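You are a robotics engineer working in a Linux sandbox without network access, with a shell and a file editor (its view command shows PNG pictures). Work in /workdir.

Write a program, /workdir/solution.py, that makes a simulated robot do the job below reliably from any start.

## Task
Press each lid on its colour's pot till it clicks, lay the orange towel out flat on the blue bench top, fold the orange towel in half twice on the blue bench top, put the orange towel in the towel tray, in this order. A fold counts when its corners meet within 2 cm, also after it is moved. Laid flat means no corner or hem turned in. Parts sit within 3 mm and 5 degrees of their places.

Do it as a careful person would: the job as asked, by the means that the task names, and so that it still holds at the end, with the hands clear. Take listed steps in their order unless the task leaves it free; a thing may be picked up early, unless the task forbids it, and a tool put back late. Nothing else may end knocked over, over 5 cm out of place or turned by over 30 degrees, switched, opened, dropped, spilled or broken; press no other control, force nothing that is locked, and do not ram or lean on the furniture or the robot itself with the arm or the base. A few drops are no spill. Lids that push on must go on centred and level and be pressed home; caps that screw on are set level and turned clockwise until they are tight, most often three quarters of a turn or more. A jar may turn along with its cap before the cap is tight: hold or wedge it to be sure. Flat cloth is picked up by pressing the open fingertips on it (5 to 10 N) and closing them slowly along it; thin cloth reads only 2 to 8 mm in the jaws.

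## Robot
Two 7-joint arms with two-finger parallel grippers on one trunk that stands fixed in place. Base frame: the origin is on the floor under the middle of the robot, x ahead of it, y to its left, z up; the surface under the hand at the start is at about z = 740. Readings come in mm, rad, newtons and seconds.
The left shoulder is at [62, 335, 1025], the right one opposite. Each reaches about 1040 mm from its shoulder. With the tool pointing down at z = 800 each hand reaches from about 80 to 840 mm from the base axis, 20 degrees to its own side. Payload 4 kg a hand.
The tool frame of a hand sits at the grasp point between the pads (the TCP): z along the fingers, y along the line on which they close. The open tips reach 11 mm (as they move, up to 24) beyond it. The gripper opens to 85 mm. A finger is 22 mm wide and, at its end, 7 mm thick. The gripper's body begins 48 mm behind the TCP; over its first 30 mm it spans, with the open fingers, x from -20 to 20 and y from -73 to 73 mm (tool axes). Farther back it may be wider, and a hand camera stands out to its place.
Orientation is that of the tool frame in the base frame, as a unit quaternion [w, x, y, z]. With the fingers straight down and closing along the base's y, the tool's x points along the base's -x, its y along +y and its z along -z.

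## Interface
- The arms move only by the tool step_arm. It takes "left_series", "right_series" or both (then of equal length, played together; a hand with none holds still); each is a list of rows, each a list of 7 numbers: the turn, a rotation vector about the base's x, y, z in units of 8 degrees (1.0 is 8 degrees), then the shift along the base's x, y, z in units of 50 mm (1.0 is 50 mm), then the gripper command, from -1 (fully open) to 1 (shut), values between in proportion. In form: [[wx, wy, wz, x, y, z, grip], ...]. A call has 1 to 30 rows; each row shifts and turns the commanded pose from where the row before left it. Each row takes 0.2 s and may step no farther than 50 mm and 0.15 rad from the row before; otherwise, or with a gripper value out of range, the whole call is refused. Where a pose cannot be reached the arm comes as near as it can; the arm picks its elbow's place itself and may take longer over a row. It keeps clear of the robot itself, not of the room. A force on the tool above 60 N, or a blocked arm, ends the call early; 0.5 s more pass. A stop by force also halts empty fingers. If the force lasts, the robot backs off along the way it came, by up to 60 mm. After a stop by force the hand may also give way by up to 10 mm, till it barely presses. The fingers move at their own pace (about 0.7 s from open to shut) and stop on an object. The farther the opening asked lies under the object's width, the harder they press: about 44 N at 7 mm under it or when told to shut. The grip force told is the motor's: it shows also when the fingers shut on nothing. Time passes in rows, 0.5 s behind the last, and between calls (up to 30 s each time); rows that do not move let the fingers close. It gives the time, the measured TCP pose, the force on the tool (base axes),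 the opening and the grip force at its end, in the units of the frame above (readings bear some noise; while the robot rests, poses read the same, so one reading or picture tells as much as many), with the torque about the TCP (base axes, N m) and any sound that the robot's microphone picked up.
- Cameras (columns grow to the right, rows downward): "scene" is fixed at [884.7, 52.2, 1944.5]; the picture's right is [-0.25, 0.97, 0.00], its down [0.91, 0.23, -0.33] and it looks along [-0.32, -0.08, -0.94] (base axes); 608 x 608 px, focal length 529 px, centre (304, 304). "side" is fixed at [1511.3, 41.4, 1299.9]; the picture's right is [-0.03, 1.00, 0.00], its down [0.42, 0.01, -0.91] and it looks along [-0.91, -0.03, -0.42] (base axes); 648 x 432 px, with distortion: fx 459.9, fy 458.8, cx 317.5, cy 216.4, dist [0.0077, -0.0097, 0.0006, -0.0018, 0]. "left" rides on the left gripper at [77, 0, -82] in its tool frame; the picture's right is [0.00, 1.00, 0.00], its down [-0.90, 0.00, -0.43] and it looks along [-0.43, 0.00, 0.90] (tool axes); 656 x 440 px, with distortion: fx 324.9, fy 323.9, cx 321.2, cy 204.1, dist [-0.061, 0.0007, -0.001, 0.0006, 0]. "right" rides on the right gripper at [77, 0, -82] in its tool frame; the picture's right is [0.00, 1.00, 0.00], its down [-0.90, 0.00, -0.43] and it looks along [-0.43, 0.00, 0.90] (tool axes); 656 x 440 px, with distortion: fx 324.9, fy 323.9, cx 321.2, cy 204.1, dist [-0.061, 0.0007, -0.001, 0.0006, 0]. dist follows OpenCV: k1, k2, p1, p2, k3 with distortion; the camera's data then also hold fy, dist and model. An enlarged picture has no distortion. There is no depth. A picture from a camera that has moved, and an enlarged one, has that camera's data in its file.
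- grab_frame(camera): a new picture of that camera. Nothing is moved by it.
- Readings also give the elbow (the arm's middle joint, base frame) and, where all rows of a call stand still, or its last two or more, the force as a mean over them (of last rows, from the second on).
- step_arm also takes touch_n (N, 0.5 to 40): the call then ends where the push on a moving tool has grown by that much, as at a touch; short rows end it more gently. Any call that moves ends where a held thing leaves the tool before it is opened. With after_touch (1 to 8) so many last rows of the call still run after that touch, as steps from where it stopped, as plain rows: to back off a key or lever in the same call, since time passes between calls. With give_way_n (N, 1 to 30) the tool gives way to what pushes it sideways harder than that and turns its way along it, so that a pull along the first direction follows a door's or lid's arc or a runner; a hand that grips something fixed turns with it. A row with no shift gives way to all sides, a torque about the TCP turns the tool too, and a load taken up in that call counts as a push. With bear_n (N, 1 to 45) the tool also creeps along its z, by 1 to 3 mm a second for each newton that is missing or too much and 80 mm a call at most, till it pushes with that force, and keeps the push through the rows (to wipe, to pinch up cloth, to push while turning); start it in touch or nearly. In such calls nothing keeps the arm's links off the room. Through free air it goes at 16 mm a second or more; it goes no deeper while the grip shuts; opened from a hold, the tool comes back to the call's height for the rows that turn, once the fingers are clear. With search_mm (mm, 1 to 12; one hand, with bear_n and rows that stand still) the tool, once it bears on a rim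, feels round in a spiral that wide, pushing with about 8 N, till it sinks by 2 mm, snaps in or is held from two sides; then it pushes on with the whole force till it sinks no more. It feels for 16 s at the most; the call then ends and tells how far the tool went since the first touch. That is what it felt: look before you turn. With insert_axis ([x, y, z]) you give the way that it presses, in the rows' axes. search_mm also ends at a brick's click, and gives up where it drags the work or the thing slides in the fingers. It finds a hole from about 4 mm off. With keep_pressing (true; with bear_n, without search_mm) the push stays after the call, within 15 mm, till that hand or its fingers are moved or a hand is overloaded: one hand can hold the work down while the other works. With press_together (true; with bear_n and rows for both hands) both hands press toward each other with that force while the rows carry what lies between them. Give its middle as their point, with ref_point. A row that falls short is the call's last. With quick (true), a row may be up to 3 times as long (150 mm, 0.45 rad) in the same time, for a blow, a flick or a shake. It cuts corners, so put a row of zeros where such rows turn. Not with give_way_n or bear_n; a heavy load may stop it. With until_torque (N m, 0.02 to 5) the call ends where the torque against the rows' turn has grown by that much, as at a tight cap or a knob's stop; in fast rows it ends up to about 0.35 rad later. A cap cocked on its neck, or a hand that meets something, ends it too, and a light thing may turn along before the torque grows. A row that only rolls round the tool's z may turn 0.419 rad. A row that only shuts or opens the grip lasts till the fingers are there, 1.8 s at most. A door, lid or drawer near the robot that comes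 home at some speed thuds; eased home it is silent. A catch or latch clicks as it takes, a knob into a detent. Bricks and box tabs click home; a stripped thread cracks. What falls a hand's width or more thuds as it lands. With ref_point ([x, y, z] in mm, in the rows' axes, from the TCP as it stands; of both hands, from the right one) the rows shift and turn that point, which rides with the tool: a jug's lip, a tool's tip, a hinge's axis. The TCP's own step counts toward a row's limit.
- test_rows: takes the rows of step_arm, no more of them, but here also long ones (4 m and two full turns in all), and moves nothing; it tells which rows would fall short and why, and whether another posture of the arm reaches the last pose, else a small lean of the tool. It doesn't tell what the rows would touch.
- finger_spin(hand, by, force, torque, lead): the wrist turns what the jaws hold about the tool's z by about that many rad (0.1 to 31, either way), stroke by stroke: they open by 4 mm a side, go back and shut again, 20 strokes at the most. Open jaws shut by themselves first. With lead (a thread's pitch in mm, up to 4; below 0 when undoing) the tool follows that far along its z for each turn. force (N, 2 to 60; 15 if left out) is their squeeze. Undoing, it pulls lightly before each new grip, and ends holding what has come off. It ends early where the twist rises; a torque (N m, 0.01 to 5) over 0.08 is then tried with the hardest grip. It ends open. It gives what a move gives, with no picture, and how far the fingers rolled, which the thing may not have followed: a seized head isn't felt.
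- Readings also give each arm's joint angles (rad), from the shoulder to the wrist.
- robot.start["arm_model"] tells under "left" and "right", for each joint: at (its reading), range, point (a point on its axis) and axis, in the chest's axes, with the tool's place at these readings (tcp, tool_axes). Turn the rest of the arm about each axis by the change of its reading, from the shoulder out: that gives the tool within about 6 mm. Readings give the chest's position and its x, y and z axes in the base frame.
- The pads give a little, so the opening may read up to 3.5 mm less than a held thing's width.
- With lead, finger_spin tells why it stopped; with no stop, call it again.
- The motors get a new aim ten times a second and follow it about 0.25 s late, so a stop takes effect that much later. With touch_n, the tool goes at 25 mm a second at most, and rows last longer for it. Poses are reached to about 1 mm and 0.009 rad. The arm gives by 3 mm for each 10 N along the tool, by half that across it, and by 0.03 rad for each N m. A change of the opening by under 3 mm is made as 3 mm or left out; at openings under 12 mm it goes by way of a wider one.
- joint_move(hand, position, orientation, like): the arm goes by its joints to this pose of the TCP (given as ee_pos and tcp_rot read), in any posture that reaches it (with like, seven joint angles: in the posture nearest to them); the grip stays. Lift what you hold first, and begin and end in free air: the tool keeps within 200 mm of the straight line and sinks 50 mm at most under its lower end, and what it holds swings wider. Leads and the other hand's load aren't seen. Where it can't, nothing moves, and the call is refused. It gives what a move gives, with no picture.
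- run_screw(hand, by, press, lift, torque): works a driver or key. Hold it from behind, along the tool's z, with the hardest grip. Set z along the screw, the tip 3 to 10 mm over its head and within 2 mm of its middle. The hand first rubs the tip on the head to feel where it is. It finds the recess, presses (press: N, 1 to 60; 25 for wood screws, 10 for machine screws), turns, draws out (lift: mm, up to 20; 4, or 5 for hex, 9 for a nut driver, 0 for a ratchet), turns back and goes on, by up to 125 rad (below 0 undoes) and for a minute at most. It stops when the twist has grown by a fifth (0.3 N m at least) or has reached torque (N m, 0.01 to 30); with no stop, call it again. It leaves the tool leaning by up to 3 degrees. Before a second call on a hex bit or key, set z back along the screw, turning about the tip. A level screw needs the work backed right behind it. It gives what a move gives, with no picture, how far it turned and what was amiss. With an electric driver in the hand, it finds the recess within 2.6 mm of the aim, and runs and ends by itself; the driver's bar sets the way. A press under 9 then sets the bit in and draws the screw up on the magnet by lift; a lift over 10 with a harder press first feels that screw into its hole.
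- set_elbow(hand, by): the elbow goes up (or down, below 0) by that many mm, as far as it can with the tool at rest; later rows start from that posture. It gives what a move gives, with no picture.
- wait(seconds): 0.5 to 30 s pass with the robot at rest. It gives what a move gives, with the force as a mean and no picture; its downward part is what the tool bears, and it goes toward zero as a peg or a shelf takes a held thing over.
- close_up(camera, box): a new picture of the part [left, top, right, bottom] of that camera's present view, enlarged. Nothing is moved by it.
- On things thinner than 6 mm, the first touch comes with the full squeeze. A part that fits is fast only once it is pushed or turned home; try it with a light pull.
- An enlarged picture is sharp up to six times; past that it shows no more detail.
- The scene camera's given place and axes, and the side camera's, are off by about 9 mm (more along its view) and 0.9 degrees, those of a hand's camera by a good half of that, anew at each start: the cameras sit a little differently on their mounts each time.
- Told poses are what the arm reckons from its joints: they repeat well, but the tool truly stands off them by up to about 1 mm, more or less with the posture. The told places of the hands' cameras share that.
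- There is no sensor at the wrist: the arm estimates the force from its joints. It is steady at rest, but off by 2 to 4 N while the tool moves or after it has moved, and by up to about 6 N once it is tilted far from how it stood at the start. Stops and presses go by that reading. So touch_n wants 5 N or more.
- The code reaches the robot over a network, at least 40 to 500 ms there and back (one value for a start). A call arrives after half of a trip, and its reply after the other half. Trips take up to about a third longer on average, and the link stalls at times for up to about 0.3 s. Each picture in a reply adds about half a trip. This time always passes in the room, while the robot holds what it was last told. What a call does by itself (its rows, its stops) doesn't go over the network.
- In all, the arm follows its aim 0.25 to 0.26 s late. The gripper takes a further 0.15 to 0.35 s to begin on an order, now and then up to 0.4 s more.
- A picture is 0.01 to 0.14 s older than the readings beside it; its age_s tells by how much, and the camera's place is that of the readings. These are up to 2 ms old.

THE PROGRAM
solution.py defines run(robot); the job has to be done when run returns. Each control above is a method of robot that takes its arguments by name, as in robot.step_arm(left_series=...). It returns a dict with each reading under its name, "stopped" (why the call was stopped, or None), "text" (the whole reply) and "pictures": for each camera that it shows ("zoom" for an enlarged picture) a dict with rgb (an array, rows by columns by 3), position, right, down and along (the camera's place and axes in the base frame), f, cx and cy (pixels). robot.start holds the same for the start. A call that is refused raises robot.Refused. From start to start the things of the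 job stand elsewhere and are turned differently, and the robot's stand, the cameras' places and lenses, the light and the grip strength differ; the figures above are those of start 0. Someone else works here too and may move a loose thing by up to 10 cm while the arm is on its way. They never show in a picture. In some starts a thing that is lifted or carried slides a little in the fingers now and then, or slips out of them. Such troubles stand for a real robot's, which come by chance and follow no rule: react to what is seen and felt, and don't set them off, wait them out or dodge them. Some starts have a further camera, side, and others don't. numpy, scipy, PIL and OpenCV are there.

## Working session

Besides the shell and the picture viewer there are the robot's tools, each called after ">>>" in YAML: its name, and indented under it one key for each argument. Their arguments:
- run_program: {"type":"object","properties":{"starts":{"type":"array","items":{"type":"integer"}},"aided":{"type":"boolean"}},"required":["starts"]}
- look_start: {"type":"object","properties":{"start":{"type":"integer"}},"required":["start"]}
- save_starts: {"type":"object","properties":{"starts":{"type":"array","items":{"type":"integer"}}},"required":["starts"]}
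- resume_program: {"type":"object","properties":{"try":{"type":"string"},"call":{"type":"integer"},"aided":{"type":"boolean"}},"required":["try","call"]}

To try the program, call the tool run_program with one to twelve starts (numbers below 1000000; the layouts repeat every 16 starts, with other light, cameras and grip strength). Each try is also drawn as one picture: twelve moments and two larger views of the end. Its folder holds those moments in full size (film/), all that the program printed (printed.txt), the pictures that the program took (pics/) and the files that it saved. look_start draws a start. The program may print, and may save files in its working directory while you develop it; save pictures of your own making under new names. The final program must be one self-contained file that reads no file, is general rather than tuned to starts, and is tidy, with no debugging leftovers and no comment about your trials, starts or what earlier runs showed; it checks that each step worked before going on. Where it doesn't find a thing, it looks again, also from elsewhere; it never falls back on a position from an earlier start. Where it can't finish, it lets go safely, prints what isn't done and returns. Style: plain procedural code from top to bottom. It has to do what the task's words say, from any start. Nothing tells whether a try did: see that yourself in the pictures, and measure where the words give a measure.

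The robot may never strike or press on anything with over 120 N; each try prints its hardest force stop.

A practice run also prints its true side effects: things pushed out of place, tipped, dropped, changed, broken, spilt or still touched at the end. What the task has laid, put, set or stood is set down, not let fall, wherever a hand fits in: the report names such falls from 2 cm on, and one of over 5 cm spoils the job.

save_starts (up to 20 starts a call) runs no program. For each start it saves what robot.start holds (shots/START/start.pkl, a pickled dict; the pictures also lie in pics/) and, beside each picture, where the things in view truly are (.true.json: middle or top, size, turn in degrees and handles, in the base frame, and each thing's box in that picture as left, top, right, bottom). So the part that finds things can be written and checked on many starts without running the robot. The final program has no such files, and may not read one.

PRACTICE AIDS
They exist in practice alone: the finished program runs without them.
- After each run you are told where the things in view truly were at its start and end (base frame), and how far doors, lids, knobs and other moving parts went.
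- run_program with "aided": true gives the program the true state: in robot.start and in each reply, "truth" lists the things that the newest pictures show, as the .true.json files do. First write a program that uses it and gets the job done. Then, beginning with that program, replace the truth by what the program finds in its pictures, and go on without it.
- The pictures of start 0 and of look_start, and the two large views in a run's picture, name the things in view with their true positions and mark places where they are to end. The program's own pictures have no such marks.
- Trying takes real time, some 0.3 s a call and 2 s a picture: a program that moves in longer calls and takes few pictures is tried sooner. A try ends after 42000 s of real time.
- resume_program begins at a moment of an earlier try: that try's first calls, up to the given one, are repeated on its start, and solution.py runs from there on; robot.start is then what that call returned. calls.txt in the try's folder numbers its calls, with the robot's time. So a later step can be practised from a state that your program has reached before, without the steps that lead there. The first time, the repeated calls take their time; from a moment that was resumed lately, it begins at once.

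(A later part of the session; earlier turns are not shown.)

```bash
cd /workdir && cat src/20_seeing.py src/35_bench.py src/40_towelsight.py
```

```text
# ---------------------------------------------------------------- seeing

def view_pose(hand, target, distance, turn, slant):
    """The pose whose camera looks at a point from that distance and slant, as far as the arm's reach lets it."""
    outward = bearing(hand, target)
    for extra in range(0, 60, 3):
        lean = (23 - slant) * heading(outward + turn) + extra * heading(outward)
        at = pose((0, 0), 0, outward + 180 + turn, OPEN, lean)
        at[:3] = target - tool_axes(at) @ (CAMERA_PLACE + distance * SIGHT_LINE)
        if within_reach(hand, at):
            break
    return at


def view_from(camera, shift=(0, 0, 0), turn=(0, 0, 0)):
    """A new picture, with the camera's told place and axes put right by a shift and a turn."""
    picture = state["robot"].grab_frame(camera=camera)["pictures"][camera]
    told_axes = np.column_stack([picture["right"], picture["down"], picture["along"]])
    smooth = cv2.GaussianBlur(picture["rgb"], (0, 0), 0.8).astype(np.float32) / 255
    return {
        "rgb": smooth, "hsv": cv2.cvtColor(smooth, cv2.COLOR_RGB2HSV),
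        "place": np.array(picture["position"]) + shift, "axes": Rotation.from_rotvec(turn).as_matrix() @ told_axes,
        "lens": np.array([[picture["f"], 0, picture["cx"]],
                          [0, picture.get("fy", picture["f"]), picture["cy"]], [0, 0, 1]], float),
        "distortion": np.array(picture.get("dist", np.zeros(5)), float)}


def snap(hand):
    move({hand: aim[hand]})
    tool = measured_axes(hand)
    return dict(view_from(hand, tool @ mount[hand][:3], tool @ mount[hand][3:]), tool=tool)


def look(hand, place, z, distance, turn=0.0, slant=0.0):
    travel(hand, view_pose(hand, np.array([place[0], place[1], z]), distance, turn, slant))
    return snap(hand)


def on_level(view, pixels, z):
    """Where the rays through these pixels meet the level z."""
    flat = cv2.undistortPoints(np.reshape(pixels, (-1, 1, 2)).astype(float), view["lens"], view["distortion"])
    rays = np.column_stack([flat[:, 0], np.ones(len(flat))]) @ view["axes"].T
    return view["place"][:2] + rays[:, :2] * (z - view["place"][2]) / np.minimum(rays[:, 2:], -0.05)


def to_pixels(view, points):
    local = (np.reshape(points, (-1, 3)) - view["place"]) @ view["axes"]
    flat = local[:, :2] / np.maximum(local[:, 2:], 1.0)
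    square = np.minimum((flat ** 2).sum(1, keepdims=True), 3.0)
    k1, k2, p1, p2, k3 = view["distortion"]
    bent = flat * (1 + square * (k1 + square * (k2 + square * k3)) + 2 * flat @ [[p2], [p1]]) + square * [p2, p1]
    return bent * np.diag(view["lens"])[:2] + view["lens"][:2, 2]


def sample(view, image, points):
    """The values of an image of this view at some points of the room."""
    columns, rows = np.round(to_pixels(view, points)).astype(int).T
    return image[rows.clip(0, image.shape[0] - 1), columns.clip(0, image.shape[1] - 1)]


def outlines(mask, least_area):
    found = cv2.findContours(mask.astype(np.uint8), cv2.RETR_EXTERNAL, cv2.CHAIN_APPROX_NONE)[0]
    return [outline[:, 0] for outline in found if cv2.contourArea(outline) > least_area]


def tinted(hsv, hue, spread, least_saturation):
    return (np.abs(wrap(hsv[..., 0] - hue)) < spread) & (hsv[..., 1] > least_saturation) & (hsv[..., 2] > 0.1)


def fit_circle(points):
    """Centre, radius and scatter of the circle through some points."""
    middle = points.mean(0)
    offsets = points - middle
    terms = np.column_stack([2 * offsets, np.ones(len(points))])
    centre = middle + np.linalg.lstsq(terms, (offsets ** 2).sum(1), rcond=None)[0][:2]
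    radii = np.linalg.norm(points - centre, axis=1)
    return centre, radii.mean(), radii.std()


# ---------------------------------------------------------------- the free strip of bench

TRAY_RIM, TRAY_HALF = BENCH + 35, np.array([150.0, 120.0])
RACK_HALF = np.array([152.0, 30.0])
PLAN_ORIGIN, PLAN_SHAPE = np.array([150, -650]), (900, 1400)


def disc_kernel(radius):
    return cv2.getStructuringElement(cv2.MORPH_ELLIPSE, (2 * radius + 1, 2 * radius + 1))


def look_down(hand, place, distance):
    """A view from straight above a place, its long side along x and the fingers out of the way."""
    park(OTHER[hand])
    target = place + [0, SIDE[hand] * distance / 10]
    return look(hand, target, BENCH, distance, -SIDE[hand] * 90 - bearing(hand, target))


def redrawn(view, z):
    """The level z of a view as seen from above at 1 mm a cell, rows along x and columns along y."""
    rows, columns = (size // 5 for size in PLAN_SHAPE)
    cells = np.stack(np.mgrid[:rows, :columns], -1) * 5 + 2 + PLAN_ORIGIN
    pixels = to_pixels(view, np.dstack([cells, np.full((rows, columns), z)])).reshape(rows, columns, 2)
    return cv2.remap(view["rgb"], cv2.resize(pixels.astype(np.float32), PLAN_SHAPE[::-1]), None, cv2.INTER_LINEAR)


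def largest_outline(mask, least_area):
    """The places round the largest patch of a redrawn view."""
    return max(outlines(mask, least_area), key=cv2.contourArea, default=np.zeros((0, 2)))[:, ::-1] + 1.0 * PLAN_ORIGIN


def box_round(points):
    """Centre, long axis (pointing ahead) and sizes of the smallest rectangle round some points."""
    centre, sizes, angle = cv2.minAreaRect(points.astype(np.float32))
    return np.array(centre), heading(wrap(angle + 90 * (sizes[0] < sizes[1]), 180)), np.sort(sizes)[::-1]


def tones(rgb):
    """How much bluer and how much lighter than the bench each cell is."""
    red, green, blue = np.moveaxis(np.log(rgb + 0.02), -1, 0)
    lit = rgb.max(-1) > 0.2
    bench = lit & (np.abs(blue - red - np.percentile((blue - red)[lit], 75)) < 0.08)
    return blue - red - np.median((blue - red)[bench]), green - np.median(green[bench])


def find_tray(spots):
    """Looks down on these spots till it has the white tray squarely below the camera."""
    for distance in (520, 440):
        for spot in spots:
            for _ in range(3):
                blueness, lightness = tones(redrawn(look_down("left", spot, distance), TRAY_RIM))
                white = (np.abs(blueness + 0.39) < 0.31) & (lightness > np.maximum(-0.05, 0.2 + blueness))
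                outline = largest_outline(cv2.morphologyEx(white.astype(np.uint8), cv2.MORPH_OPEN, disc_kernel(1)), 15000)
                if len(outline) == 0:
                    break
                centre, along, sizes = box_round(outline)
                note('tray', np.round(centre), round(angle_of(along)), np.round(sizes))  #dev
                if length(centre - spot) < 100 and np.abs(sizes - 2 * TRAY_HALF).max() < 14:
                    state["tray"] = (centre, along, TRAY_HALF)
                    return
                spot = centre
    raise Trouble("the tray was not found")


def find_near_edge():
    """Where the blue of the bench begins, coming from the robot."""
    for back in (60, 140, 0):
        spot = np.array([state["rack"][0][0] - back, state["middle"]])
        blueness, lightness = tones(redrawn(look_down("left", spot, 480), BENCH))
        column = int(spot[1] - PLAN_ORIGIN[1])
        blue = ((np.abs(blueness) < 0.14) & (lightness > -0.5))[:, column - 150:column + 50].mean(1) > 0.6
        first = np.argmax(np.convolve(blue, np.ones(12), "valid") == 12)
        if 0 < first < state["rack"][0][0] - RACK_HALF[0] - PLAN_ORIGIN[0] + 10:
            return float(PLAN_ORIGIN[0] + first)
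    raise Trouble("the bench's edge was not found")


def tray_spots():
    return [state["rack"][0] + offset for offset in ((70, 660), (70, 900), (300, 660), (70, 420), (300, 900))]


def find_free_strip():
    """Finds the strip between the pots' rack and the tray, and the bench's near edge."""
    pots = np.array(list(state["pots"].values()))
    state["rack"] = (pots.mean(0), np.linalg.svd(pots - pots.mean(0))[2][0], RACK_HALF)
    find_tray(tray_spots())
    bounds = [centre[1] + way * (half @ np.abs(along[::-1]))
              for (centre, along, half), way in ((state["rack"], 1), (state["tray"], -1))]
    state["middle"], state["half width"] = np.mean(bounds), np.ptp(bounds) / 2
    state["near"] = find_near_edge()
    note('strip', state['near'], np.round(bounds))  #dev


def strip_place(depth, aside=0.0):
    """A place on the free strip, that far in from the near edge."""
    return np.array([state["near"] + depth, state["middle"] + aside])


def outside(box, place):
    """How far a place is outside the rack or the tray; below 0 inside."""
    centre, along, half_sizes = state[box]
    beyond = np.abs([(place - centre) @ along, (place - centre) @ left_of(along)]) - half_sizes
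    return length(np.maximum(beyond, 0)) + min(beyond.max(), 0)


def room_at(place):
    """How far a place is from the rack, the tray's walls and the near edge."""
    return min(place[0] - state["near"] + 12, outside("rack", place), abs(outside("tray", place) + 3) - 3)


# ---------------------------------------------------------------- seeing the towel

TOWEL_LENGTH, TOWEL_WIDTH = 426.0, 294.0


def plan_of(view, z=BENCH + 2):
    """Where a view shows orange, where cloth (stripes included) and where bare ground, and the towel's outline."""
    rgb = redrawn(view, z)
    hsv = cv2.cvtColor(rgb, cv2.COLOR_RGB2HSV)
    orange = tinted(hsv, 19, 10, 0.45)
    if orange.any():
        hue, saturation, brightness = np.median(hsv[orange], axis=0)
        orange = tinted(hsv, hue, 7, max(0.45, 0.68 * saturation)) & (hsv[..., 2] > 0.33 * brightness)
    orange = cv2.morphologyEx(orange.astype(np.uint8), cv2.MORPH_OPEN, disc_kernel(2))
    cloth = cv2.morphologyEx(orange, cv2.MORPH_CLOSE, disc_kernel(9))
    cloth = cv2.morphologyEx(cloth, cv2.MORPH_OPEN, disc_kernel(3))
    return {"orange": orange, "cloth": cloth, "bare": (cloth == 0) & (hsv[..., 2] > 0.25),
            "rgb": rgb,  #dev
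            "outline": largest_outline(cloth, 2500)}


def share(plan, layer, places):
    """The part of some places at which a layer of the plan is set."""
    rows, columns = np.round(np.reshape(places, (-1, 2)) - PLAN_ORIGIN).astype(int).T
    return plan[layer][rows.clip(0, PLAN_SHAPE[0] - 1), columns.clip(0, PLAN_SHAPE[1] - 1)].mean()


def patch(origin, first, first_steps, second, second_steps):
    return [origin + a * first + b * second for a in first_steps for b in second_steps]


def evenly_spaced(outline):
    closed = np.vstack([outline, outline[:1]])
    closed[1:-1] = (closed[:-2] + closed[1:-1] + closed[2:]) / 3
    run = np.append(0, np.cumsum(np.linalg.norm(np.diff(closed, axis=0), axis=1)))
    return np.column_stack([np.interp(np.arange(0, run[-1]), run, closed[:, axis]) for axis in (0, 1)])


def fit_line(points):
    """A point on the line, its direction from the first point to the last, and the scatter about it."""
    middle = points.mean(0)
    along, across = np.linalg.svd(points - middle, full_matrices=False)[2]
    return middle, along * np.sign(along @ (points[-1] - points[0])), np.std(points @ across)


def crossing(start, first, end, second):
    """Where the line from `start` along `first` meets that from `end` along `second`."""
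    return start + first * np.linalg.solve(np.column_stack([first, -second]), end - start)[0]


def stripe_mismatch(plan, start, hem, side):
    """Near 0 where the cloth is plain along that hem and then shows one stripe running with it."""
    profile = np.array([share(plan, "orange", patch(start, hem, range(7, 45, 2), side, [way])) for way in range(60)])
    stripe = 24 + np.argmin(profile[24:48])
    return profile[stripe] + 1 - profile[5:stripe - 10].mean()


def corners_of(plan):
    """The points that stick out of the towel's outline, those most like a corner of its own first.

    Each has its tip, the directions of its hem and side, and a flaw: under 1 for a corner that is square,
    has straight edges, lies clear on the bench and shows the first stripe along its hem.
    """
    if len(plan["outline"]) == 0:
        return []
    points = evenly_spaced(plan["outline"])
    before, after = np.roll(points, 28, 0), np.roll(points, -28, 0)
    bulge = np.linalg.norm(points - (before + after) / 2, axis=1)
    corners = []
    for index in np.argsort(-bulge):
        if bulge[index] < 9:
            break
        nearby = np.take(bulge, range(index - 20, index + 21), mode="wrap")
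        if bulge[index] < nearby.max() or not share(plan, "cloth", (before[index] + after[index]) / 2):
            continue
        (start, first, wobble), (end, second, waver) = (
            fit_line(np.take(points, index + way * np.arange(7, 52), 0, mode="wrap")) for way in (1, -1))
        skew = abs(np.degrees(np.arccos(np.clip(first @ second, -1, 1))) - 90)
        tip = points[index]
        if skew < 40:
            tip = crossing(start, first, end, second)
        mismatch, hem, side = min(((stripe_mismatch(plan, tip, hem, side), hem, side)
                                   for hem, side in ((first, second), (second, first))), key=lambda fit: fit[0])
        around = patch(tip, hem, range(0, 41, 8), side, [-8]) + patch(tip, side, range(0, 41, 8), hem, [-8])
        flaws = [skew / 20, max(wobble, waver) / 2.2, length(tip - points[index]) / 9, mismatch / 0.5,
                 (1 - share(plan, "bare", around)) / 0.4, 1.5 * (tip[0] < state["near"] + 6)]
        corners.append({"tip": tip if length(tip - points[index]) < 9 else points[index], "hem": hem, "side": side,
                        "inward": unit(hem + side), "flaw": max(flaws), "woven": max(flaws) < 1.3})
        corners[-1]['flaws'] = np.round(flaws, 2)  #dev
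    return sorted(corners, key=lambda corner: corner["flaw"])


def hem_end(plan, corner):
    """Follows a hem from its corner along the outline; gives its other end, or None if too little of it is bare."""
    points = evenly_spaced(plan["outline"])
    start = np.argmin(np.linalg.norm(points - corner["tip"], axis=1))
    track = max((np.take(points, start + way * np.arange(350), 0, mode="wrap") for way in (1, -1)),
                key=lambda track: (track[40] - track[0]) @ corner["hem"])
    for end in range(60, 330):
        back = unit(track[end - 55] - track[end])
        if unit(track[end] - track[end + 12]) @ back < np.cos(np.radians(40)):
            break
    sense = np.sign(left_of(corner["hem"]) @ corner["side"])
    stretches = [(track[way], unit(track[way + 50] - track[way])) for way in range(20, end - 80, 20)]
    striped = [stripe_mismatch(plan, place, hem, sense * left_of(hem)) < 0.5 for place, hem in stretches]
    tip, side = track[end + 4], -sense * left_of(back)
    if not 215 < length(tip - corner["tip"]) < TOWEL_WIDTH + 14 or np.mean(striped) < 0.8:
        return None
    return {"tip": tip, "hem": back, "side": side, "inward": unit(back + side), "flaw": 2.0, "woven": True}


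def bare_hems(plan):
    """The hems that lie open to the hands, the best first, each as its clean corner and its other end."""
    corners = corners_of(plan)
    hems = []
    for corner in corners:
        end = hem_end(plan, corner) if corner["flaw"] < 1.2 else None
        if end:
            match = [other for other in corners if length(other["tip"] - end["tip"]) < 16 and other["flaw"] < 1]
            hems.append((corner, match[0] if match and match[0]["hem"] @ end["hem"] > 0.8 else end))
    return sorted(hems, key=lambda hem: 20 * (hem[0]["flaw"] + hem[1]["flaw"]) - length(hem[0]["tip"] - hem[1]["tip"]))


def shape_of(plan):
    """The four-sided figure that the towel's edges make.

    It has a centre, a long axis, sizes and corners; `gaps` tells how far the cloth stays short of each corner,
    `ends` how much the lengths of facing edges differ, and `stray` how crooked the worst edge is.
    """
    points = evenly_spaced(plan["outline"])
    centre, along, sizes = box_round(points)
    edges = []
    for outward, half in zip((along, left_of(along), -along, -left_of(along)), np.tile(sizes / 2, 2)):
        ahead, aside = (points - centre) @ outward, (points - centre) @ left_of(outward)
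        abreast = np.abs(aside) < 0.7 * (sizes.sum() / 2 - half)
        on_edge = abreast & (ahead > min(half / 2, ahead[abreast].max() - 10))
        edges.append(fit_line(points[on_edge][np.argsort(aside[on_edge])]))
    corners = np.array([crossing(*edge[:2], *following[:2]) for edge, following in zip(edges, edges[1:] + edges[:1])])
    lengths = np.linalg.norm(corners - np.roll(corners, -1, 0), axis=1).reshape(2, 2)
    shape = {"centre": corners.mean(0), "along": unit(corners[0] - corners[1] + corners[3] - corners[2]),
             "sizes": lengths.mean(0), "ends": np.ptp(lengths, axis=0), "corners": corners,
             "gaps": np.linalg.norm(points - corners[:, None], axis=2).min(1), "stray": max(edge[2] for edge in edges)}
    note('shape', np.round(shape['centre']), round(angle_of(shape['along'])), *[np.round(shape[k], 1) for k in ('sizes', 'ends', 'gaps', 'stray')])  #dev
    return shape


def on_stripe(plan, place, across):
    """The place moved along `across` onto the middle of the stripe beside it."""
    ways = np.arange(-20, 21)
    pale = [1.001 - share(plan, "orange", patch(place, across, [way], left_of(across), range(-10, 11, 2)))
            for way in ways]
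    return place + across * np.average(ways, weights=pale)


def edge_near(plan, place, inward, reach):
    """The place moved along `inward`, by `reach` at most, onto the edge of the cloth; as it is where none shows."""
    covered = [share(plan, "cloth", patch(place, inward, [way], left_of(inward), range(-8, 9, 2))) > 0.5
               for way in range(-reach, reach)]
    return place + inward * (np.argmax(covered) - reach if np.argmax(covered) else 0)


def undisturbed(plan, close_plan):
    """Whether a closer look shows the towel where the plan has it."""
    roomy = {"cloth": cv2.dilate(plan["cloth"], disc_kernel(12))}
    note('undisturbed', len(close_plan['outline']) and round(share(roomy, 'cloth', close_plan['outline']), 3))  #dev
    return len(close_plan["outline"]) > 0 and share(roomy, "cloth", close_plan["outline"]) > 0.9


def corner_stands_up(shape):
    """Whether the near right corner is curled up: seen at a slant from behind, it then sticks out past the hem."""
    along = shape["along"]
    corner = min(shape["corners"], key=lambda corner: corner @ (along + left_of(along)))
    park("left")
    outline = plan_of(look("right", corner, BENCH, 260, angle_of(along) - bearing("right", corner), 55))["outline"] - corner
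    past_hem = np.max(-outline[np.abs(outline @ left_of(along) - 15) < 25] @ along, initial=0)
    note('past hem', round(past_hem, 1))  #dev
    report('slant')  #dev
    return past_hem > 16


def overview(distance=520.0, expected=None, z=BENCH + 2):
    """A plan of the whole towel, wherever it lies."""
    spots = [strip_place(*spot) for spot in ((230, 0), (230, 200), (230, -200), (430, 0), (230, 400), (230, -400))]
    for spot in spots if expected is None else [expected] + spots:
        for _ in range(3):
            plan = plan_of(look_down("left" if spot[1] > -120 else "right", spot, distance), z)
            if len(plan["outline"]) == 0:
                break
            seen = (plan["outline"].min(0) + plan["outline"].max(0)) / 2
            if abs(seen[1] - spot[1]) < 35 and abs(seen[0] - spot[0]) < 120:
                break
            spot = seen
        if len(plan["outline"]):
            report('overview')  #dev
            return plan
    raise Trouble("the towel was not found")
```

```bash
cd /workdir && cat src/30_lids.py; cat dev/expB.py dev/common.py dev/ed.py build.py
```

```text
# ---------------------------------------------------------------- pots and lids

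PAINTS = {"red": (1, 10, 0.42), "yellow": (50, 12, 0.55), "green": (110, 30, 0.35), "purple": (270, 28, 0.35)}
POT_TOP, PAINT_RADIUS = BENCH + 46, 17.9
LID_MIDDLE, LID_RADIUS = BENCH + 9, 24.5
LID_SINK = 6.2   # a lid that has come down this far from its pot's top sits over the rim all round
POT_SIDE_SPOTS = [(480, -420), (720, -420), (420, -620), (650, -620), (450, -220), (720, -220)]


def discs(view, colour, z, radius, tolerance):
    """Centres of the round patches of a colour that would have about that radius at the level z."""
    mask = tinted(view["hsv"], *PAINTS[colour]).astype(np.uint8)
    centres = []
    for outline in outlines(cv2.morphologyEx(mask, cv2.MORPH_OPEN, np.ones((3, 3))), 120):
        centre, size, scatter = fit_circle(on_level(view, outline, z))
        if abs(size / radius - 1) < tolerance and scatter < 0.055 * radius:
            centres.append(centre)
    return centres


def ring(place, radius, z):
    return [np.append(place + radius * heading(angle), z) for angle in range(0, 360, 15)]


def open_pots(view, colour):
    """Centres of the patches of paint of a colour; the white rim round them tells them from lids."""
    def saturation(centre, radius):
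        return np.median(sample(view, view["hsv"][..., 1], ring(centre, radius, POT_TOP)))

    return [centre for centre in discs(view, colour, POT_TOP, PAINT_RADIUS, 0.13)
            if saturation(centre, PAINT_RADIUS + 3) < 0.62 * saturation(centre, 5)]


def lid_at(view, colour, place):
    """Whether a lid's colour shows all round a place on the bench."""
    return sample(view, tinted(view["hsv"], *PAINTS[colour][:2], 0.2), ring(place, 17, BENCH + 12)).mean() > 0.8


def nearest(places, to, within):
    close = [place for place in places if length(place - to) < within]
    return min(close, key=lambda place: length(place - to)) if close else None


def note_lids(view):
    """Remembers the lids that lie on the bench in this view; gives those seen."""
    seen = {}
    for colour in PAINTS:
        for centre in discs(view, colour, LID_MIDDLE, LID_RADIUS + 0.7, 0.09):
            if all(length(centre - pot) > 45 for pot in state["pots"].values()):
                seen[colour] = centre
    state["lids"].update(seen)
    return seen


def find_pots():
    pots = state["pots"]
    for turn in (0, 70, -70):
        for spot in POT_SIDE_SPOTS:
            view = look("right", spot, POT_TOP, 420, turn)
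            for colour in PAINTS:
                for centre in open_pots(view, colour):
                    pots.setdefault(colour, centre)
            if len(pots) == len(PAINTS):
                return
    raise Trouble("not all pots were found")


def calibrate(hand, viewpoints):
    """Finds how a hand's camera sits on its mount by looking at the open pots from several sides.

    The right hand also measures where the pots stand; the left one takes their places as given.
    """
    colours = list(PAINTS)
    pots = np.array([state["pots"][colour] for colour in colours])
    sightings = []
    for count, (offset, distance, turn) in enumerate(viewpoints, 1):
        view = look(hand, pots.mean(0) + offset, POT_TOP, distance, turn)
        for index, colour in enumerate(colours):
            centre = nearest(open_pots(view, colour), pots[index], 35)
            if centre is not None:
                sightings.append((index, view, np.append(centre, POT_TOP) - view["place"]))
        if count >= 5 and len(sightings) >= 16:
            break
    if len(sightings) < 6:
        raise Trouble(f"the {hand} camera does not see the pots")

    def misfit(guess):
        misses = [guess[:3] / 20, guess[3:6] * 40, guess[6:] * (0.001 if hand == "right" else 10)]
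        for index, view, ray in sightings:
            place = view["place"] + view["tool"] @ guess[:3]
            ray = Rotation.from_rotvec(view["tool"] @ guess[3:6]).apply(ray)
            hit = place + ray * (POT_TOP - place[2]) / ray[2]
            misses.append(hit[:2] - pots[index] - guess[6:].reshape(-1, 2)[index])
        return np.concatenate(misses)

    best = least_squares(misfit, np.zeros(6 + pots.size), x_scale="jac", loss="soft_l1").x
    note('calib', hand, len(sightings), np.round(best[:3], 1), np.round(np.degrees(best[3:6]), 2), 'rms', misfit(best)[14:].std().round(2), np.round(pots + best[6:].reshape(-1, 2), 1).tolist())  #dev
    mount[hand] = best[:6]
    state["pots"] = dict(zip(colours, pots + best[6:].reshape(-1, 2)))


def survey():
    state.update(pots={}, lids={})
    find_pots()
    calibrate("right", [((0, -70), 190, -90), ((0, 40), 260, -80), ((0, 0), 380, 0), ((0, -40), 230, 90),
                        ((0, 70), 190, 80), ((70, 0), 220, 40), ((-70, 0), 220, -40)])
    for spot in POT_SIDE_SPOTS[:2]:
        note_lids(look("right", spot, BENCH, 430))
    park("right")
    move({"right": shifted(aim["right"], [-100, -60, 0])})
    calibrate("left", [((0, 0), 330, 0), ((0, 20), 230, -50), ((0, 0), 280, 60), ((-40, 30), 200, 10),
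                       ((60, 30), 260, -20), ((0, 60), 300, 30), ((-60, 0), 320, -60)])
    park("left")


def find_lid(colour):
    """Looks round until the lid is seen on the bench: where it lay last, then all over this side."""
    spots = [state["lids"].pop(colour)] if colour in state["lids"] else []
    for turn in (0, 70, -70):
        for spot in spots + POT_SIDE_SPOTS:
            if colour in note_lids(look("right", spot, BENCH, 430, turn)):
                return
    raise Trouble(f"the {colour} lid was not found")


def lid_grip(colour):
    """The pose that takes a lid by its rim with the most room for the fingers.

    A far lid is reached by leaning about the closing line, which keeps it level between the pads.
    """
    lid = state["lids"][colour]
    pots = np.array(list(state["pots"].values()))
    middle, along = pots.mean(0), np.linalg.svd(pots - pots.mean(0))[2][0]
    rack = [(middle + along * way, 32, 42) for way in np.arange(-140, 141, 20)]
    others = [(place, LID_RADIUS, 42) for name, place in state["lids"].items() if name != colour]
    obstacles = rack + others + [(pot, LID_RADIUS + 8, 68) for pot in pots]
    choices = []
    for turn in range(-90, 91, 10):
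        yaw = bearing("right", lid) + 180 + turn
        closing, across = heading(yaw + 90), heading(yaw + 180)
        room = min(length(np.maximum(np.abs([(place - lid) @ closing, (place - lid) @ across]) - [span, 11], 0))
                   - radius for place, radius, span in obstacles)
        for lean in range(0, 46, 3):
            at = pose(lid, BENCH + 2.5 + 11 * np.sin(np.radians(lean)), yaw, 64, lean * across)
            at[:3] -= tool_axes(at)[:, 2] * tip_reach(2 * LID_RADIUS)
            if within_reach("right", at) and within_reach("right", shifted(at, [0, 0, 90])):
                choices.append((min(room, 15) - 0.3 * lean - 0.02 * abs(turn), at))
                break
    if not choices:
        raise Trouble(f"the {colour} lid is out of reach")
    return max(choices, key=lambda choice: choice[0])[1]


def holds_lid():
    return abs(reading("right", "gripper_width") - 2 * LID_RADIUS + 1) < 4


def pick_lid(colour):
    """Takes a lid off the bench; gives the pose it was taken in, or None."""
    if colour not in state["lids"]:
        find_lid(colour)
    for _ in range(4):
        expected = state["lids"][colour]
        travel("right", shifted(lid_grip(colour), [0, 0, 90], OPEN))
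        if colour not in note_lids(snap("right")):
            if not any(colour in note_lids(look("right", expected, BENCH, 240, turn)) for turn in (60, -60)):
                find_lid(colour)
        if length(state["lids"][colour] - expected) > 15:
            continue
        grip = lid_grip(colour)
        note('lid', colour, np.round(state['lids'][colour], 1), np.round(grip, 1))  #dev
        travel("right", shifted(grip, [0, 0, 24]), height=grip[2] + 70)
        if lid_at(snap("right"), colour, state["lids"][colour]):
            break
    else:
        return None
    move({"right": grip}, step=5, touch_n=7)
    if reading("right", "ee_pos")[2] < grip[2] + 4:
        set_opening(["right"], 0)
        if holds_lid():
            return grip
        set_opening(["right"], grip[6])
    move({"right": shifted(aim["right"], [0, 0, 90])})
    return None


def heard_click():
    return any("heard" in line and ("snap" in line or "click" in line) for line in state["told"].splitlines())


def bring_lid(colour, grip):
    """Carries the held lid over its pot; gives the pose that has it level with the pot's top, or None."""
    lid, pot = state["lids"][colour], state["pots"][colour]
    turn = wrap(bearing("right", pot) - bearing("right", lid))
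    spin = Rotation.from_euler("z", turn, degrees=True).as_matrix()[:2, :2]
    seat = pose(pot + spin @ (grip[:2] - lid), grip[2] + POT_TOP - BENCH, grip[5] + turn, 0, spin @ grip[3:5])
    lifted = shifted(aim["right"], [0, 0, POT_TOP - BENCH + 12])
    if not (move({"right": lifted}, {"right": shifted(seat, [*(45 * heading(seat[5])), 14])}, step=30) and holds_lid()):
        return None
    seen = nearest(open_pots(snap("right"), colour), pot, 120)
    note('pot', colour, np.round(pot, 1), seen)  #dev
    if seen is not None and length(seen - pot) > 3:
        seat = shifted(seat, seen - pot)
        state["pots"][colour] = seen
    seat = shifted(seat, inject(colour))  #dev
    arrived = move({"right": shifted(seat, [0, 0, 12])}, {"right": shifted(seat, [0, 0, 3])}, step=15)
    return seat if arrived and holds_lid() else None


def seat_lid(seat):
    """Lowers the lid onto its pot, and feels round on the rim if need be; tells whether it sank over the rim."""
    if move({"right": shifted(seat, [0, 0, -13])}, step=2, touch_n=6):
        return False
    deep_enough = max(seat[2], aim["right"][2] - 0.5) - LID_SINK
    if aim["right"][2] > deep_enough and not heard_click():
        move({"right": aim["right"], "rows": 2}, bear_n=10, search_mm=4, insert_axis=[0, 0, -1])
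    note('seated', round(seat[2] - aim['right'][2], 1), np.round(aim['right'][:2] - seat[:2], 1))  #dev
    return heard_click() or aim["right"][2] < deep_enough


def put_lid_back(grip):
    above, near, down = ({"right": shifted(grip, [0, 0, rise], 0)} for rise in (POT_TOP - BENCH + 16, 18, -3))
    move({"right": shifted(aim["right"], [0, 0, 20])}, above, near, step=25)
    move(down, step=3, touch_n=6)


def press_lid_home(colour):
    """Presses the middle of a seated lid with the shut fingertips, harder and harder; tells whether it clicked."""
    pot = state["pots"][colour]
    on_top = pose(pot, POT_TOP + 5 + tip_reach(0), bearing("right", pot) + 180, 0)
    if not travel("right", shifted(on_top, [0, 0, 30]), height=on_top[2] + 30):
        return False
    set_opening(["right"], 0)
    move({"right": shifted(on_top, [0, 0, 8])}, step=15)
    move({"right": shifted(on_top, [0, 0, -3])}, step=3, touch_n=6)
    for _ in range(10):
        if heard_click() or reading("right", "ft_force")[2] > 47:
            break
        if not move({"right": shifted(aim["right"], [0, 0, -3])}, step=1.5):
            break
    clicked = heard_click()
    move({"right": shifted(on_top, [0, 0, 60])})
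    return clicked


def cap_pot(colour):
    """Puts a lid on its pot and presses it till it clicks; a lid that does not seat is set down and taken afresh."""
    for _ in range(6):
        grip = pick_lid(colour)
        if grip is None:
            continue
        seat = bring_lid(colour, grip)
        seated = seat is not None and seat_lid(seat)
        clicked = seated and heard_click()
        if not seated and holds_lid():
            put_lid_back(grip)
        set_opening(["right"], grip[6])
        move({"right": shifted(aim["right"], [0, 0, 45 if seated else 90])})
        if seated and (clicked or press_lid_home(colour) or press_lid_home(colour)):
            del state["lids"][colour]
            return
    raise Trouble(f"the {colour} lid did not click onto its pot")


def cap_pots():
    survey()
    for colour in PAINTS:
        cap_pot(colour)
    park("right")
def inject(colour):  #dev
    if not state.get('inject') or colour in state.setdefault('injected', []): return [0, 0]  #dev
    state['injected'].append(colour); way = state['inject'] * heading(np.random.default_rng().uniform(0, 360)); note('inject', np.round(way, 1)); return way  #dev
TOWEL_TIME = 480
def report(tag):
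    for t in state['reply'].get('truth', []):
        if t['name'] == 'orange towel':
            o = np.array(t['own_corners']); d = lambda i, j: round(length(o[i] - o[j]))
            note('REPORT', tag, 'hems', d(0, 1), d(3, 2), 'sides', d(0, 3), d(1, 2), 'diag', d(0, 2), d(1, 3), 'top', t['top_z'], 'open', t['lies_open'], np.round(o - [0, 0, 740]).astype(int).tolist())
    if tag in ('eased','hanging','station'): side_view()
_move=move
def move(*a,**k):
    if state['reply']['time']>state.get('deadline',1e9)+40:
        state['deadline']=1e9; raise Trouble('hard stop')
    return _move(*a,**k)
def truth(name):
    for t in state['reply'].get('truth',[]):
        if t['name']==name: return t
def own(): return np.array(truth('orange towel')['own_corners'])
def dev_zone():
    import os,json,glob
    n=int(os.getcwd().split('start')[-1]); state['n']=n; T={}
    for f in sorted(glob.glob(f'/workdir/shots/{n%16}/pics/*.true.json')):
        d=json.load(open(f)); T.update({t['name']:t for t in (d if isinstance(d,list) else d['things'])})
    b=T['blue bench top']['top']; t=T['tray']; a=np.radians(t['yaw'])
    edge=t['top'][1]-120*abs(np.sin(a))-150*abs(np.cos(a))
    state['near']=b[0]-359; state['middle']=(edge+b[1]-270)/2; state['T']=T; state['rack']=(np.array([state['near']+199,b[1]-300]),heading(0),np.array([152,30]))
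    state['tray']=(np.array(t['top'][:2]),heading(wrap(t['yaw']+90,180)),np.array([150,120])); state['twist']={h:180 for h in HANDS}; state['deadline']=1e9
def dev_start(robot,resume=False):
    import pickle
    robot = Trace(robot); globals()['note'] = robot.note
    if resume:
        state.update(robot=robot,reply=robot.start,told='')
        for h in HANDS:
            aim[h]=pose((0,0),0,bearing(h,reading(h,'ee_pos'))+180,0 if thickness(h)<12 else thickness(h)); adopt_measured_pose(h)
    else: take_over(robot)
    dev_zone(); M=pickle.load(open('/workdir/dev/mounts.pkl','rb'))
    if state['n'] in M: mount.update(M[state['n']])
    elif not resume: survey()
def rel(tag,mid=None,line=None):
    if mid is None: mid,_,line=held_line()
    o=own(); a=heading(line); note('REL',tag,[(round((p[:2]-mid)@a),round((p[:2]-mid)@left_of(a)),round(p[2]-740)) for p in o],'most',round(max(length(p-q) for p in o for q in o)),'flat',round(max(length((p-q)[:2]) for p in o for q in o)),'top',truth('orange towel')['top_z'],[(thickness(h),float(reading(h,'grasp_force')),float(reading(h,'ft_force')[2])) for h in HANDS])
def pics():
    for h in HANDS: state['robot'].grab_frame(camera=h)
    side_view()
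def slant_pose(hand,target,distance,extra,turn=0):
    out=bearing(hand,target)+turn; at=pose((0,0),0,out+180,OPEN,(23+extra)*heading(out))
    at[:3]=target-tool_axes(at)@(CAMERA_PLACE+distance*SIGHT_LINE); return at
def zoom(hand,target,half=55):
    v=snap(hand); c=to_pixels(v,target)[0]; c=np.clip(c,[half*1.5,half],[655-half*1.5,439-half])
    state['robot'].close_up(camera=hand,box=[int(c[0]-half*1.5),int(c[1]-half),int(c[0]+half*1.5),int(c[1]+half)])
def moved(tag,o0):
    note('MOVED',tag,np.round(own()-o0).astype(int).tolist(),'top',truth('orange towel')['top_z'],[(thickness(h),float(reading(h,'grasp_force'))) for h in HANDS],np.round(fingertips('right'),1))
def side_zoom(target,half=45):
    if 'side' not in state['cams']: return
    p=state['cams']['side']; d=np.array(target)-p['position']; z=d@np.array(p['along'])
    c=np.array([p['cx']+p['f']*(d@np.array(p['right']))/z,p['cy']+p['f']*(d@np.array(p['down']))/z])
    state['robot'].close_up(camera='side',box=[int(c[0]-half*1.5),int(c[1]-half),int(c[0]+half*1.5),int(c[1]+half)])
def cams(robot):
    state['cams']={}
    for c in ('side','scene'):
        try: state['cams'][c]=state['robot'].grab_frame(camera=c)['pictures'][c]
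        except state['robot'].Refused: pass
def sub(f,a,b):
    s=open('/workdir/src/'+f).read(); assert s.count(a)==1,(f,a,s.count(a)); open('/workdir/src/'+f,'w').write(s.replace(a,b))
"""build.py [final] [runfile]: joins src/*.py into solution.py"""
import sys,glob,re
final='final' in sys.argv
alt=[a for a in sys.argv[1:] if a.endswith('.py')]
files=sorted(glob.glob('/workdir/src/[0-9]*.py'))
text=''.join(open(f).read() for f in files)+''.join('\n\n'+open(f).read() for f in alt)
if final: text=''.join(l for l in text.splitlines(True) if not l.rstrip().endswith('#dev'))
else: text=text.replace('import cv2\n',"import sys; sys.path.insert(0,'/workdir/dev')\nfrom tracer import Trace\nnote=lambda *a:None\nimport cv2\n",1)
open('/workdir/solution.py','w').write(text)
compile(text,'solution.py','exec'); print(len(text.splitlines()),'lines')
```

```bash
cd /workdir && ls runs/108_start152* && grep -n -i "other arm\|stopp\|force" runs/108_start152*/printed.txt | cut -c1-260 | head -30; cat dev/tracer.py; grep -il "other arm" runs/*/printed.txt
```

```text
calls.txt
film
film.png
pics
printed.txt
shot_005.pkl
shot_008.pkl
shot_011.pkl
shot_014.pkl
shot_017.pkl
shot_020.pkl
shot_023.pkl
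shot_026.pkl
shot_031.pkl
shot_034.pkl
shot_037.pkl
shot_040.pkl
shot_043.pkl
shot_047.pkl
shot_050.pkl
shot_055.pkl
shot_069.pkl
shot_072.pkl
shot_077.pkl
shot_091.pkl
shot_094.pkl
shot_097.pkl
shot_100.pkl
shot_103.pkl
shot_106.pkl
shot_111.pkl
shot_125.pkl
shot_128.pkl
shot_131.pkl
shot_136.pkl
shot_153.pkl
shot_156.pkl
shot_160.pkl
shot_164.pkl
shot_167.pkl
shot_179.pkl
shot_182.pkl
shot_192.pkl
shot_200.pkl
shot_203.pkl
shot_218.pkl
shot_238.pkl
shot_241.pkl
shot_251.pkl
shot_254.pkl
shot_263.pkl
shot_271.pkl
shot_274.pkl
shot_284.pkl
shot_286.pkl
shot_293.pkl
shot_303.pkl
shot_307.pkl
shot_309.pkl
shot_324.pkl
shot_328.pkl
shot_330.pkl
shot_337.pkl
shot_339.pkl
shot_341.pkl
shot_343.pkl
shot_345.pkl
shot_347.pkl
shot_349.pkl
shot_351.pkl
shot_353.pkl
shot_361.pkl
shot_365.pkl
shot_369.pkl
shot_375.pkl
shot_378.pkl
shot_388.pkl
solution.py
trace.txt
1:Stopped, as hard stop. Not done: spreading and folding the towel and putting it in the tray
"""Development wrapper: writes each call, its reply and the truth to trace.txt; keeps pictures with their state."""
import numpy as np, time, pickle, sys, builtins, cv2
class Trace:
    def __init__(s,robot):
        s.r=robot; s.start=robot.start; s.Refused=robot.Refused; s.f=open('trace.txt','w',buffering=1); s.n=0; s.t0=time.time(); s.state=robot.start
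    def note(s,*a): s.f.write('## '+' '.join(map(str,a))+'\n')
    def __getattr__(s,name):
        def call(**kw):
            try: r=getattr(s.r,name)(**kw)
            except s.Refused as e:
                s.f.write(f'REFUSED {name} {e}\n'); raise
            s.n+=1
            opts={k:(len(v) if k.endswith('series') else v) for k,v in kw.items() if k not in('like','orientation')}
            fr=sys._getframe(1); who=[]
            while fr and fr.f_code.co_name!='run' and len(who)<4: who.append(fr.f_code.co_name); fr=fr.f_back
            line=f"{s.n} {name[:4]} {'<'.join(w for w in who if w not in('move','<genexpr>'))} {' '.join(f'{k[:5]}={v}' for k,v in opts.items())}"
            if 'time' in r:
                s.state=r
                line+=f" t={r['time']} real={time.time()-s.t0:.0f}"
                for h in('left','right'):
                    if h+'_series' in kw or kw.get('hand')==h: line+=f"\n     {h[0]} {r[h+'_ee_pos']} F={r[h+'_ft_force']} w={r[h+'_gripper_width']} g={r[h+'_grasp_force']} q={np.round(r[h+'_joint angles'],1).tolist()}"
                ex=[l for l in r['text'].split('\n') if not l.startswith(('time','left_','right_','chest')) and 'joints allow' not in l and not l.startswith('stops so far')]
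                if ex: line+='\n     !! '+' | '.join(ex)
                for t in r.get('truth',[]):
                    if t['name']=='orange towel':
                        x=f"\n     towel {np.round(t['own_corners']).astype(int).tolist()} open={t['lies_open']} top={t['top_z']}"
                        if x!=getattr(s,'__dict__').get('lt'): line+=x; s.lt=x
                    elif 'lid' in t['name']:
                        x=(t['centre'],t['tilt'])
                        if x!=s.__dict__.get(t['name']): line+=f"\n     {t['name']} {x}"; s.__dict__[t['name']]=x
            elif name=='test_rows': line+=' '+r['text']
            for c,p in r['pictures'].items():
                q={k:v for k,v in p.items() if k!='rgb'}; q['jpg']=cv2.imencode('.png',p['rgb'])[1]
                pickle.dump(dict(mount=dict(sys._getframe(1).f_globals.get('mount',{})),cam=q,camera=kw.get('camera'),who=who,truth=r.get('truth'),state={k:v for k,v in s.state.items() if k not in('pictures','text')}),open(f'shot_{s.n:03d}.pkl','wb'))
            s.f.write(line+'\n')
            return r
        return call
def load(f):
    d=pickle.load(open(f,'rb')); d['cam']['rgb']=cv2.imdecode(d['cam'].pop('jpg'),1); return d
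```

```bash
cd /workdir && grep -n -i -B8 -A12 "other arm" runs/108_start152*/trace.txt | cut -c1-330 | head -90; grep -il "other arm" runs/*/trace.txt; grep -h '!!' runs/10[0-9]*/trace.txt | sed 's/[0-9.-]\+/#/g' | sort | uniq -c | sort -rn | cut -c1-260 | head -30
```

```text
471-204 step cross<travel right=5 t=344.0 real=661
472-     r [518.0, -168.4, 813.0] F=[-7.1, -3.3, 16.2] w=40.0 g=0.1 q=[0.3, 0.7, -0.1, 1.7, 0.1, 0.7, 0.6]
473-     towel [[575, -292, 753], [561, -334, 751], [573, -5, 770], [480, -168, 742]] open=0.28 top=793.0
474-205 step touch_down<pinch right=2 t=345.0 real=666
475-     r [515.7, -167.3, 783.6] F=[-11.2, -1.5, 17.8] w=40.0 g=0.0 q=[0.3, 0.7, -0.1, 1.7, 0.1, 0.7, 0.6]
476-     towel [[577, -288, 753], [565, -331, 751], [565, 3, 743], [478, -170, 742]] open=0.29 top=789.0
477-206 step touch_down<pinch right=5 touch=6 t=346.2 real=672
478-     r [518.0, -168.3, 780.3] F=[0.2, -1.1, 1.6] w=40.0 g=0.1 q=[0.3, 0.7, -0.1, 1.8, 0.1, 0.6, 0.6]
479:     !! stopped in row 3 (right hand): the force on the tool changed by as much as was asked (hand on the other arm); the commanded pose now lies on the row's line, as far along as the tool got
480-     towel [[578, -284, 753], [569, -327, 751], [565, 4, 745], [475, -166, 742]] open=0.29 top=789.0
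481-207 step work_fingers<pinch right=10 bear_=9 t=351.4 real=693
482-     r [519.6, -166.7, 773.8] F=[-0.4, -3.4, 7.2] w=0.0 g=31.5 q=[0.2, 0.7, -0.1, 1.8, 0.1, 0.6, 0.6]
483-     towel [[578, -283, 753], [569, -327, 751], [563, 6, 742], [474, -165, 742]] open=0.29 top=789.0
484-208 step ease_up<pinch right=6 t=353.2 real=701
485-     r [517.8, -167.4, 783.1] F=[-0.4, -1.0, -0.2] w=0.0 g=31.4 q=[0.3, 0.7, -0.1, 1.7, 0.1, 0.6, 0.6]
486-     towel [[578, -284, 753], [569, -327, 751], [564, 3, 742], [474, -165, 742]] open=0.29 top=789.0
487-## pinched right [ 517. -170.] w 0.0 g 31.4 lean 2 twist 179
488-209 step ease_down<pinch right=4 t=354.6 real=707
489-     r [520.4, -166.3, 775.0] F=[-0.6, -2.3, 9.2] w=0.0 g=31.1 q=[0.2, 0.7, -0.1, 1.8, 0.1, 0.6, 0.6]
490-     towel [[578, -284, 753], [569, -327, 751], [564, 5, 742], [474, -165, 742]] open=0.29 top=789.0
491-210 step work_fingers<pinch right=10 bear_=6 t=359.2 real=727
--
514-     r [474.7, -198.2, 891.6] F=[-0.8, 1.1, -0.2] w=85.3 g=0.1 q=[-0.4, 0.4, -0.6, 2.1, -0.3, 0.4, 1.2]
515-218 grab view_from<snap<look<take_corner camer=right
516-## examine right [ 484. -169.] [(array([ 475., -165.]), array([0.04, 0.59, 0.15, 0.  , 0.  , 0.  ]))]
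517-219 step cross<travel right=6 t=375.9 real=791
518-     r [515.9, -160.0, 825.6] F=[-3.8, -4.4, 27.9] w=39.6 g=0.0 q=[0.2, 0.6, -0.2, 1.8, 0.1, 0.7, 0.7]
519-     towel [[578, -280, 753], [572, -328, 749], [566, 10, 742], [475, -163, 742]] open=0.3 top=784.0
520-220 step touch_down<pinch right=3 t=377.0 real=796
521-     r [519.7, -156.4, 819.6] F=[-2.2, 0.5, -1.7] w=39.6 g=0.0 q=[0.2, 0.6, -0.2, 1.8, 0.1, 0.6, 0.8]
522:     !! stopped in row 3 (right hand): the force on the tool passed its limit at 74 N (the readings are from after the stop) (hand on the other arm); the commanded pose is now the measured one
523-     towel [[578, -273, 753], [573, -322, 749], [570, 18, 743], [475, -153, 742]] open=0.3 top=784.0
524-221 step touch_down<pinch right=13 touch=6 t=378.2 real=801
525-     r [520.4, -162.1, 817.5] F=[-2.2, -2.7, 1.0] w=39.6 g=0.0 q=[0.2, 0.7, -0.2, 1.8, 0.1, 0.6, 0.7]
526:     !! stopped in row 3 (right hand): the force on the tool changed by as much as was asked (hand on the other arm); the commanded pose now lies on the row's line, as far along as the tool got
527-     towel [[578, -273, 753], [573, -322, 749], [568, 15, 743], [475, -154, 742]] open=0.3 top=783.0
528-222 step work_fingers<pinch right=10 bear_=9 t=382.2 real=820
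529-     r [522.2, -161.7, 807.7] F=[-1.4, -5.0, 5.0] w=0.0 g=31.3 q=[0.2, 0.7, -0.2, 1.8, 0.1, 0.6, 0.7]
530-     towel [[578, -273, 753], [573, -322, 749], [568, 17, 743], [475, -154, 742]] open=0.3 top=783.0
531-223 step ease_up<pinch right=6 t=384.0 real=828
532-     r [521.4, -162.1, 817.8] F=[-3.1, -4.1, -0.9] w=0.0 g=31.8 q=[0.2, 0.7, -0.2, 1.8, 0.1, 0.6, 0.7]
533-     towel [[578, -273, 753], [573, -322, 749], [568, 15, 743], [475, -154, 742]] open=0.3 top=783.0
534-## pinched right [ 509. -161.] w 0.0 g 31.8 lean 6 twist 179
535-224 step ease_down<pinch right=4 t=385.4 real=834
536-     r [522.2, -161.5, 808.2] F=[-2.9, -5.8, 5.6] w=0.0 g=31.0 q=[0.2, 0.7, -0.2, 1.8, 0.1, 0.6, 0.7]
537-     towel [[578, -273, 753], [573, -322, 749], [568, 16, 742], [475, -154, 742]] open=0.3 top=783.0
538-225 step work_fingers<pinch right=10 bear_=6 t=388.6 real=849
runs/010_start4/trace.txt
runs/011_start1/trace.txt
runs/011_start4/trace.txt
runs/011_start6/trace.txt
runs/012_start0/trace.txt
runs/012_start1/trace.txt
runs/012_start6/trace.txt
runs/028_start32/trace.txt
runs/028_start37/trace.txt
runs/028_start45/trace.txt
runs/028_start46/trace.txt
runs/076_start105/trace.txt
runs/100_start140/trace.txt
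runs/101_start140/trace.txt
runs/102_start140/trace.txt
runs/108_start152/trace.txt
runs/108_start154/trace.txt
    145      !! stopped in row # (right hand): the force on the tool changed by as much as was asked; the commanded pose now lies on the row's line, as far along as the tool got
     76      !! stopped in row # (left hand): the force on the tool changed by as much as was asked; the commanded pose now lies on the row's line, as far along as the tool got
     48      !! heard: snap
     25      !! right hand out of reach, approached as far as the arm can: row #
     11      !! the right tool went since the first touch: [#, #, #] | stopped in row # (right hand): it sank and bears again, or is held from two sides; the commanded pose is now the measured one
     10      !! left hand out of reach, approached as far as the arm can: row #
      7      !! right hand out of reach, approached as far as the arm can: row # (row #: the arm would meet the other arm; short by # mm and # rad)
      3      !! stopped in row # (right hand): the held thing left the tool; the commanded pose is now the measured one
      2      !! stopped in row # (right hand): the force on the tool changed by as much as was asked (hand on the other arm); the commanded pose now lies on the row's line, as far along as the tool got
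      1      !! the right tool went since the first touch: [#, #, #]
      1      !! stopped in row # (right hand): the force on the tool passed its limit at # N (the readings are from after the stop) (hand on the other arm); the commanded pose is now the measured one
      1      !! stopped in row # (left hand): the force on the tool passed its limit at # N (the readings are from after the stop); the commanded pose is now the measured one
      1      !! left hand out of reach, approached as far as the arm can: row # (row #: the arm would meet the other arm; short by # mm and # rad)
```

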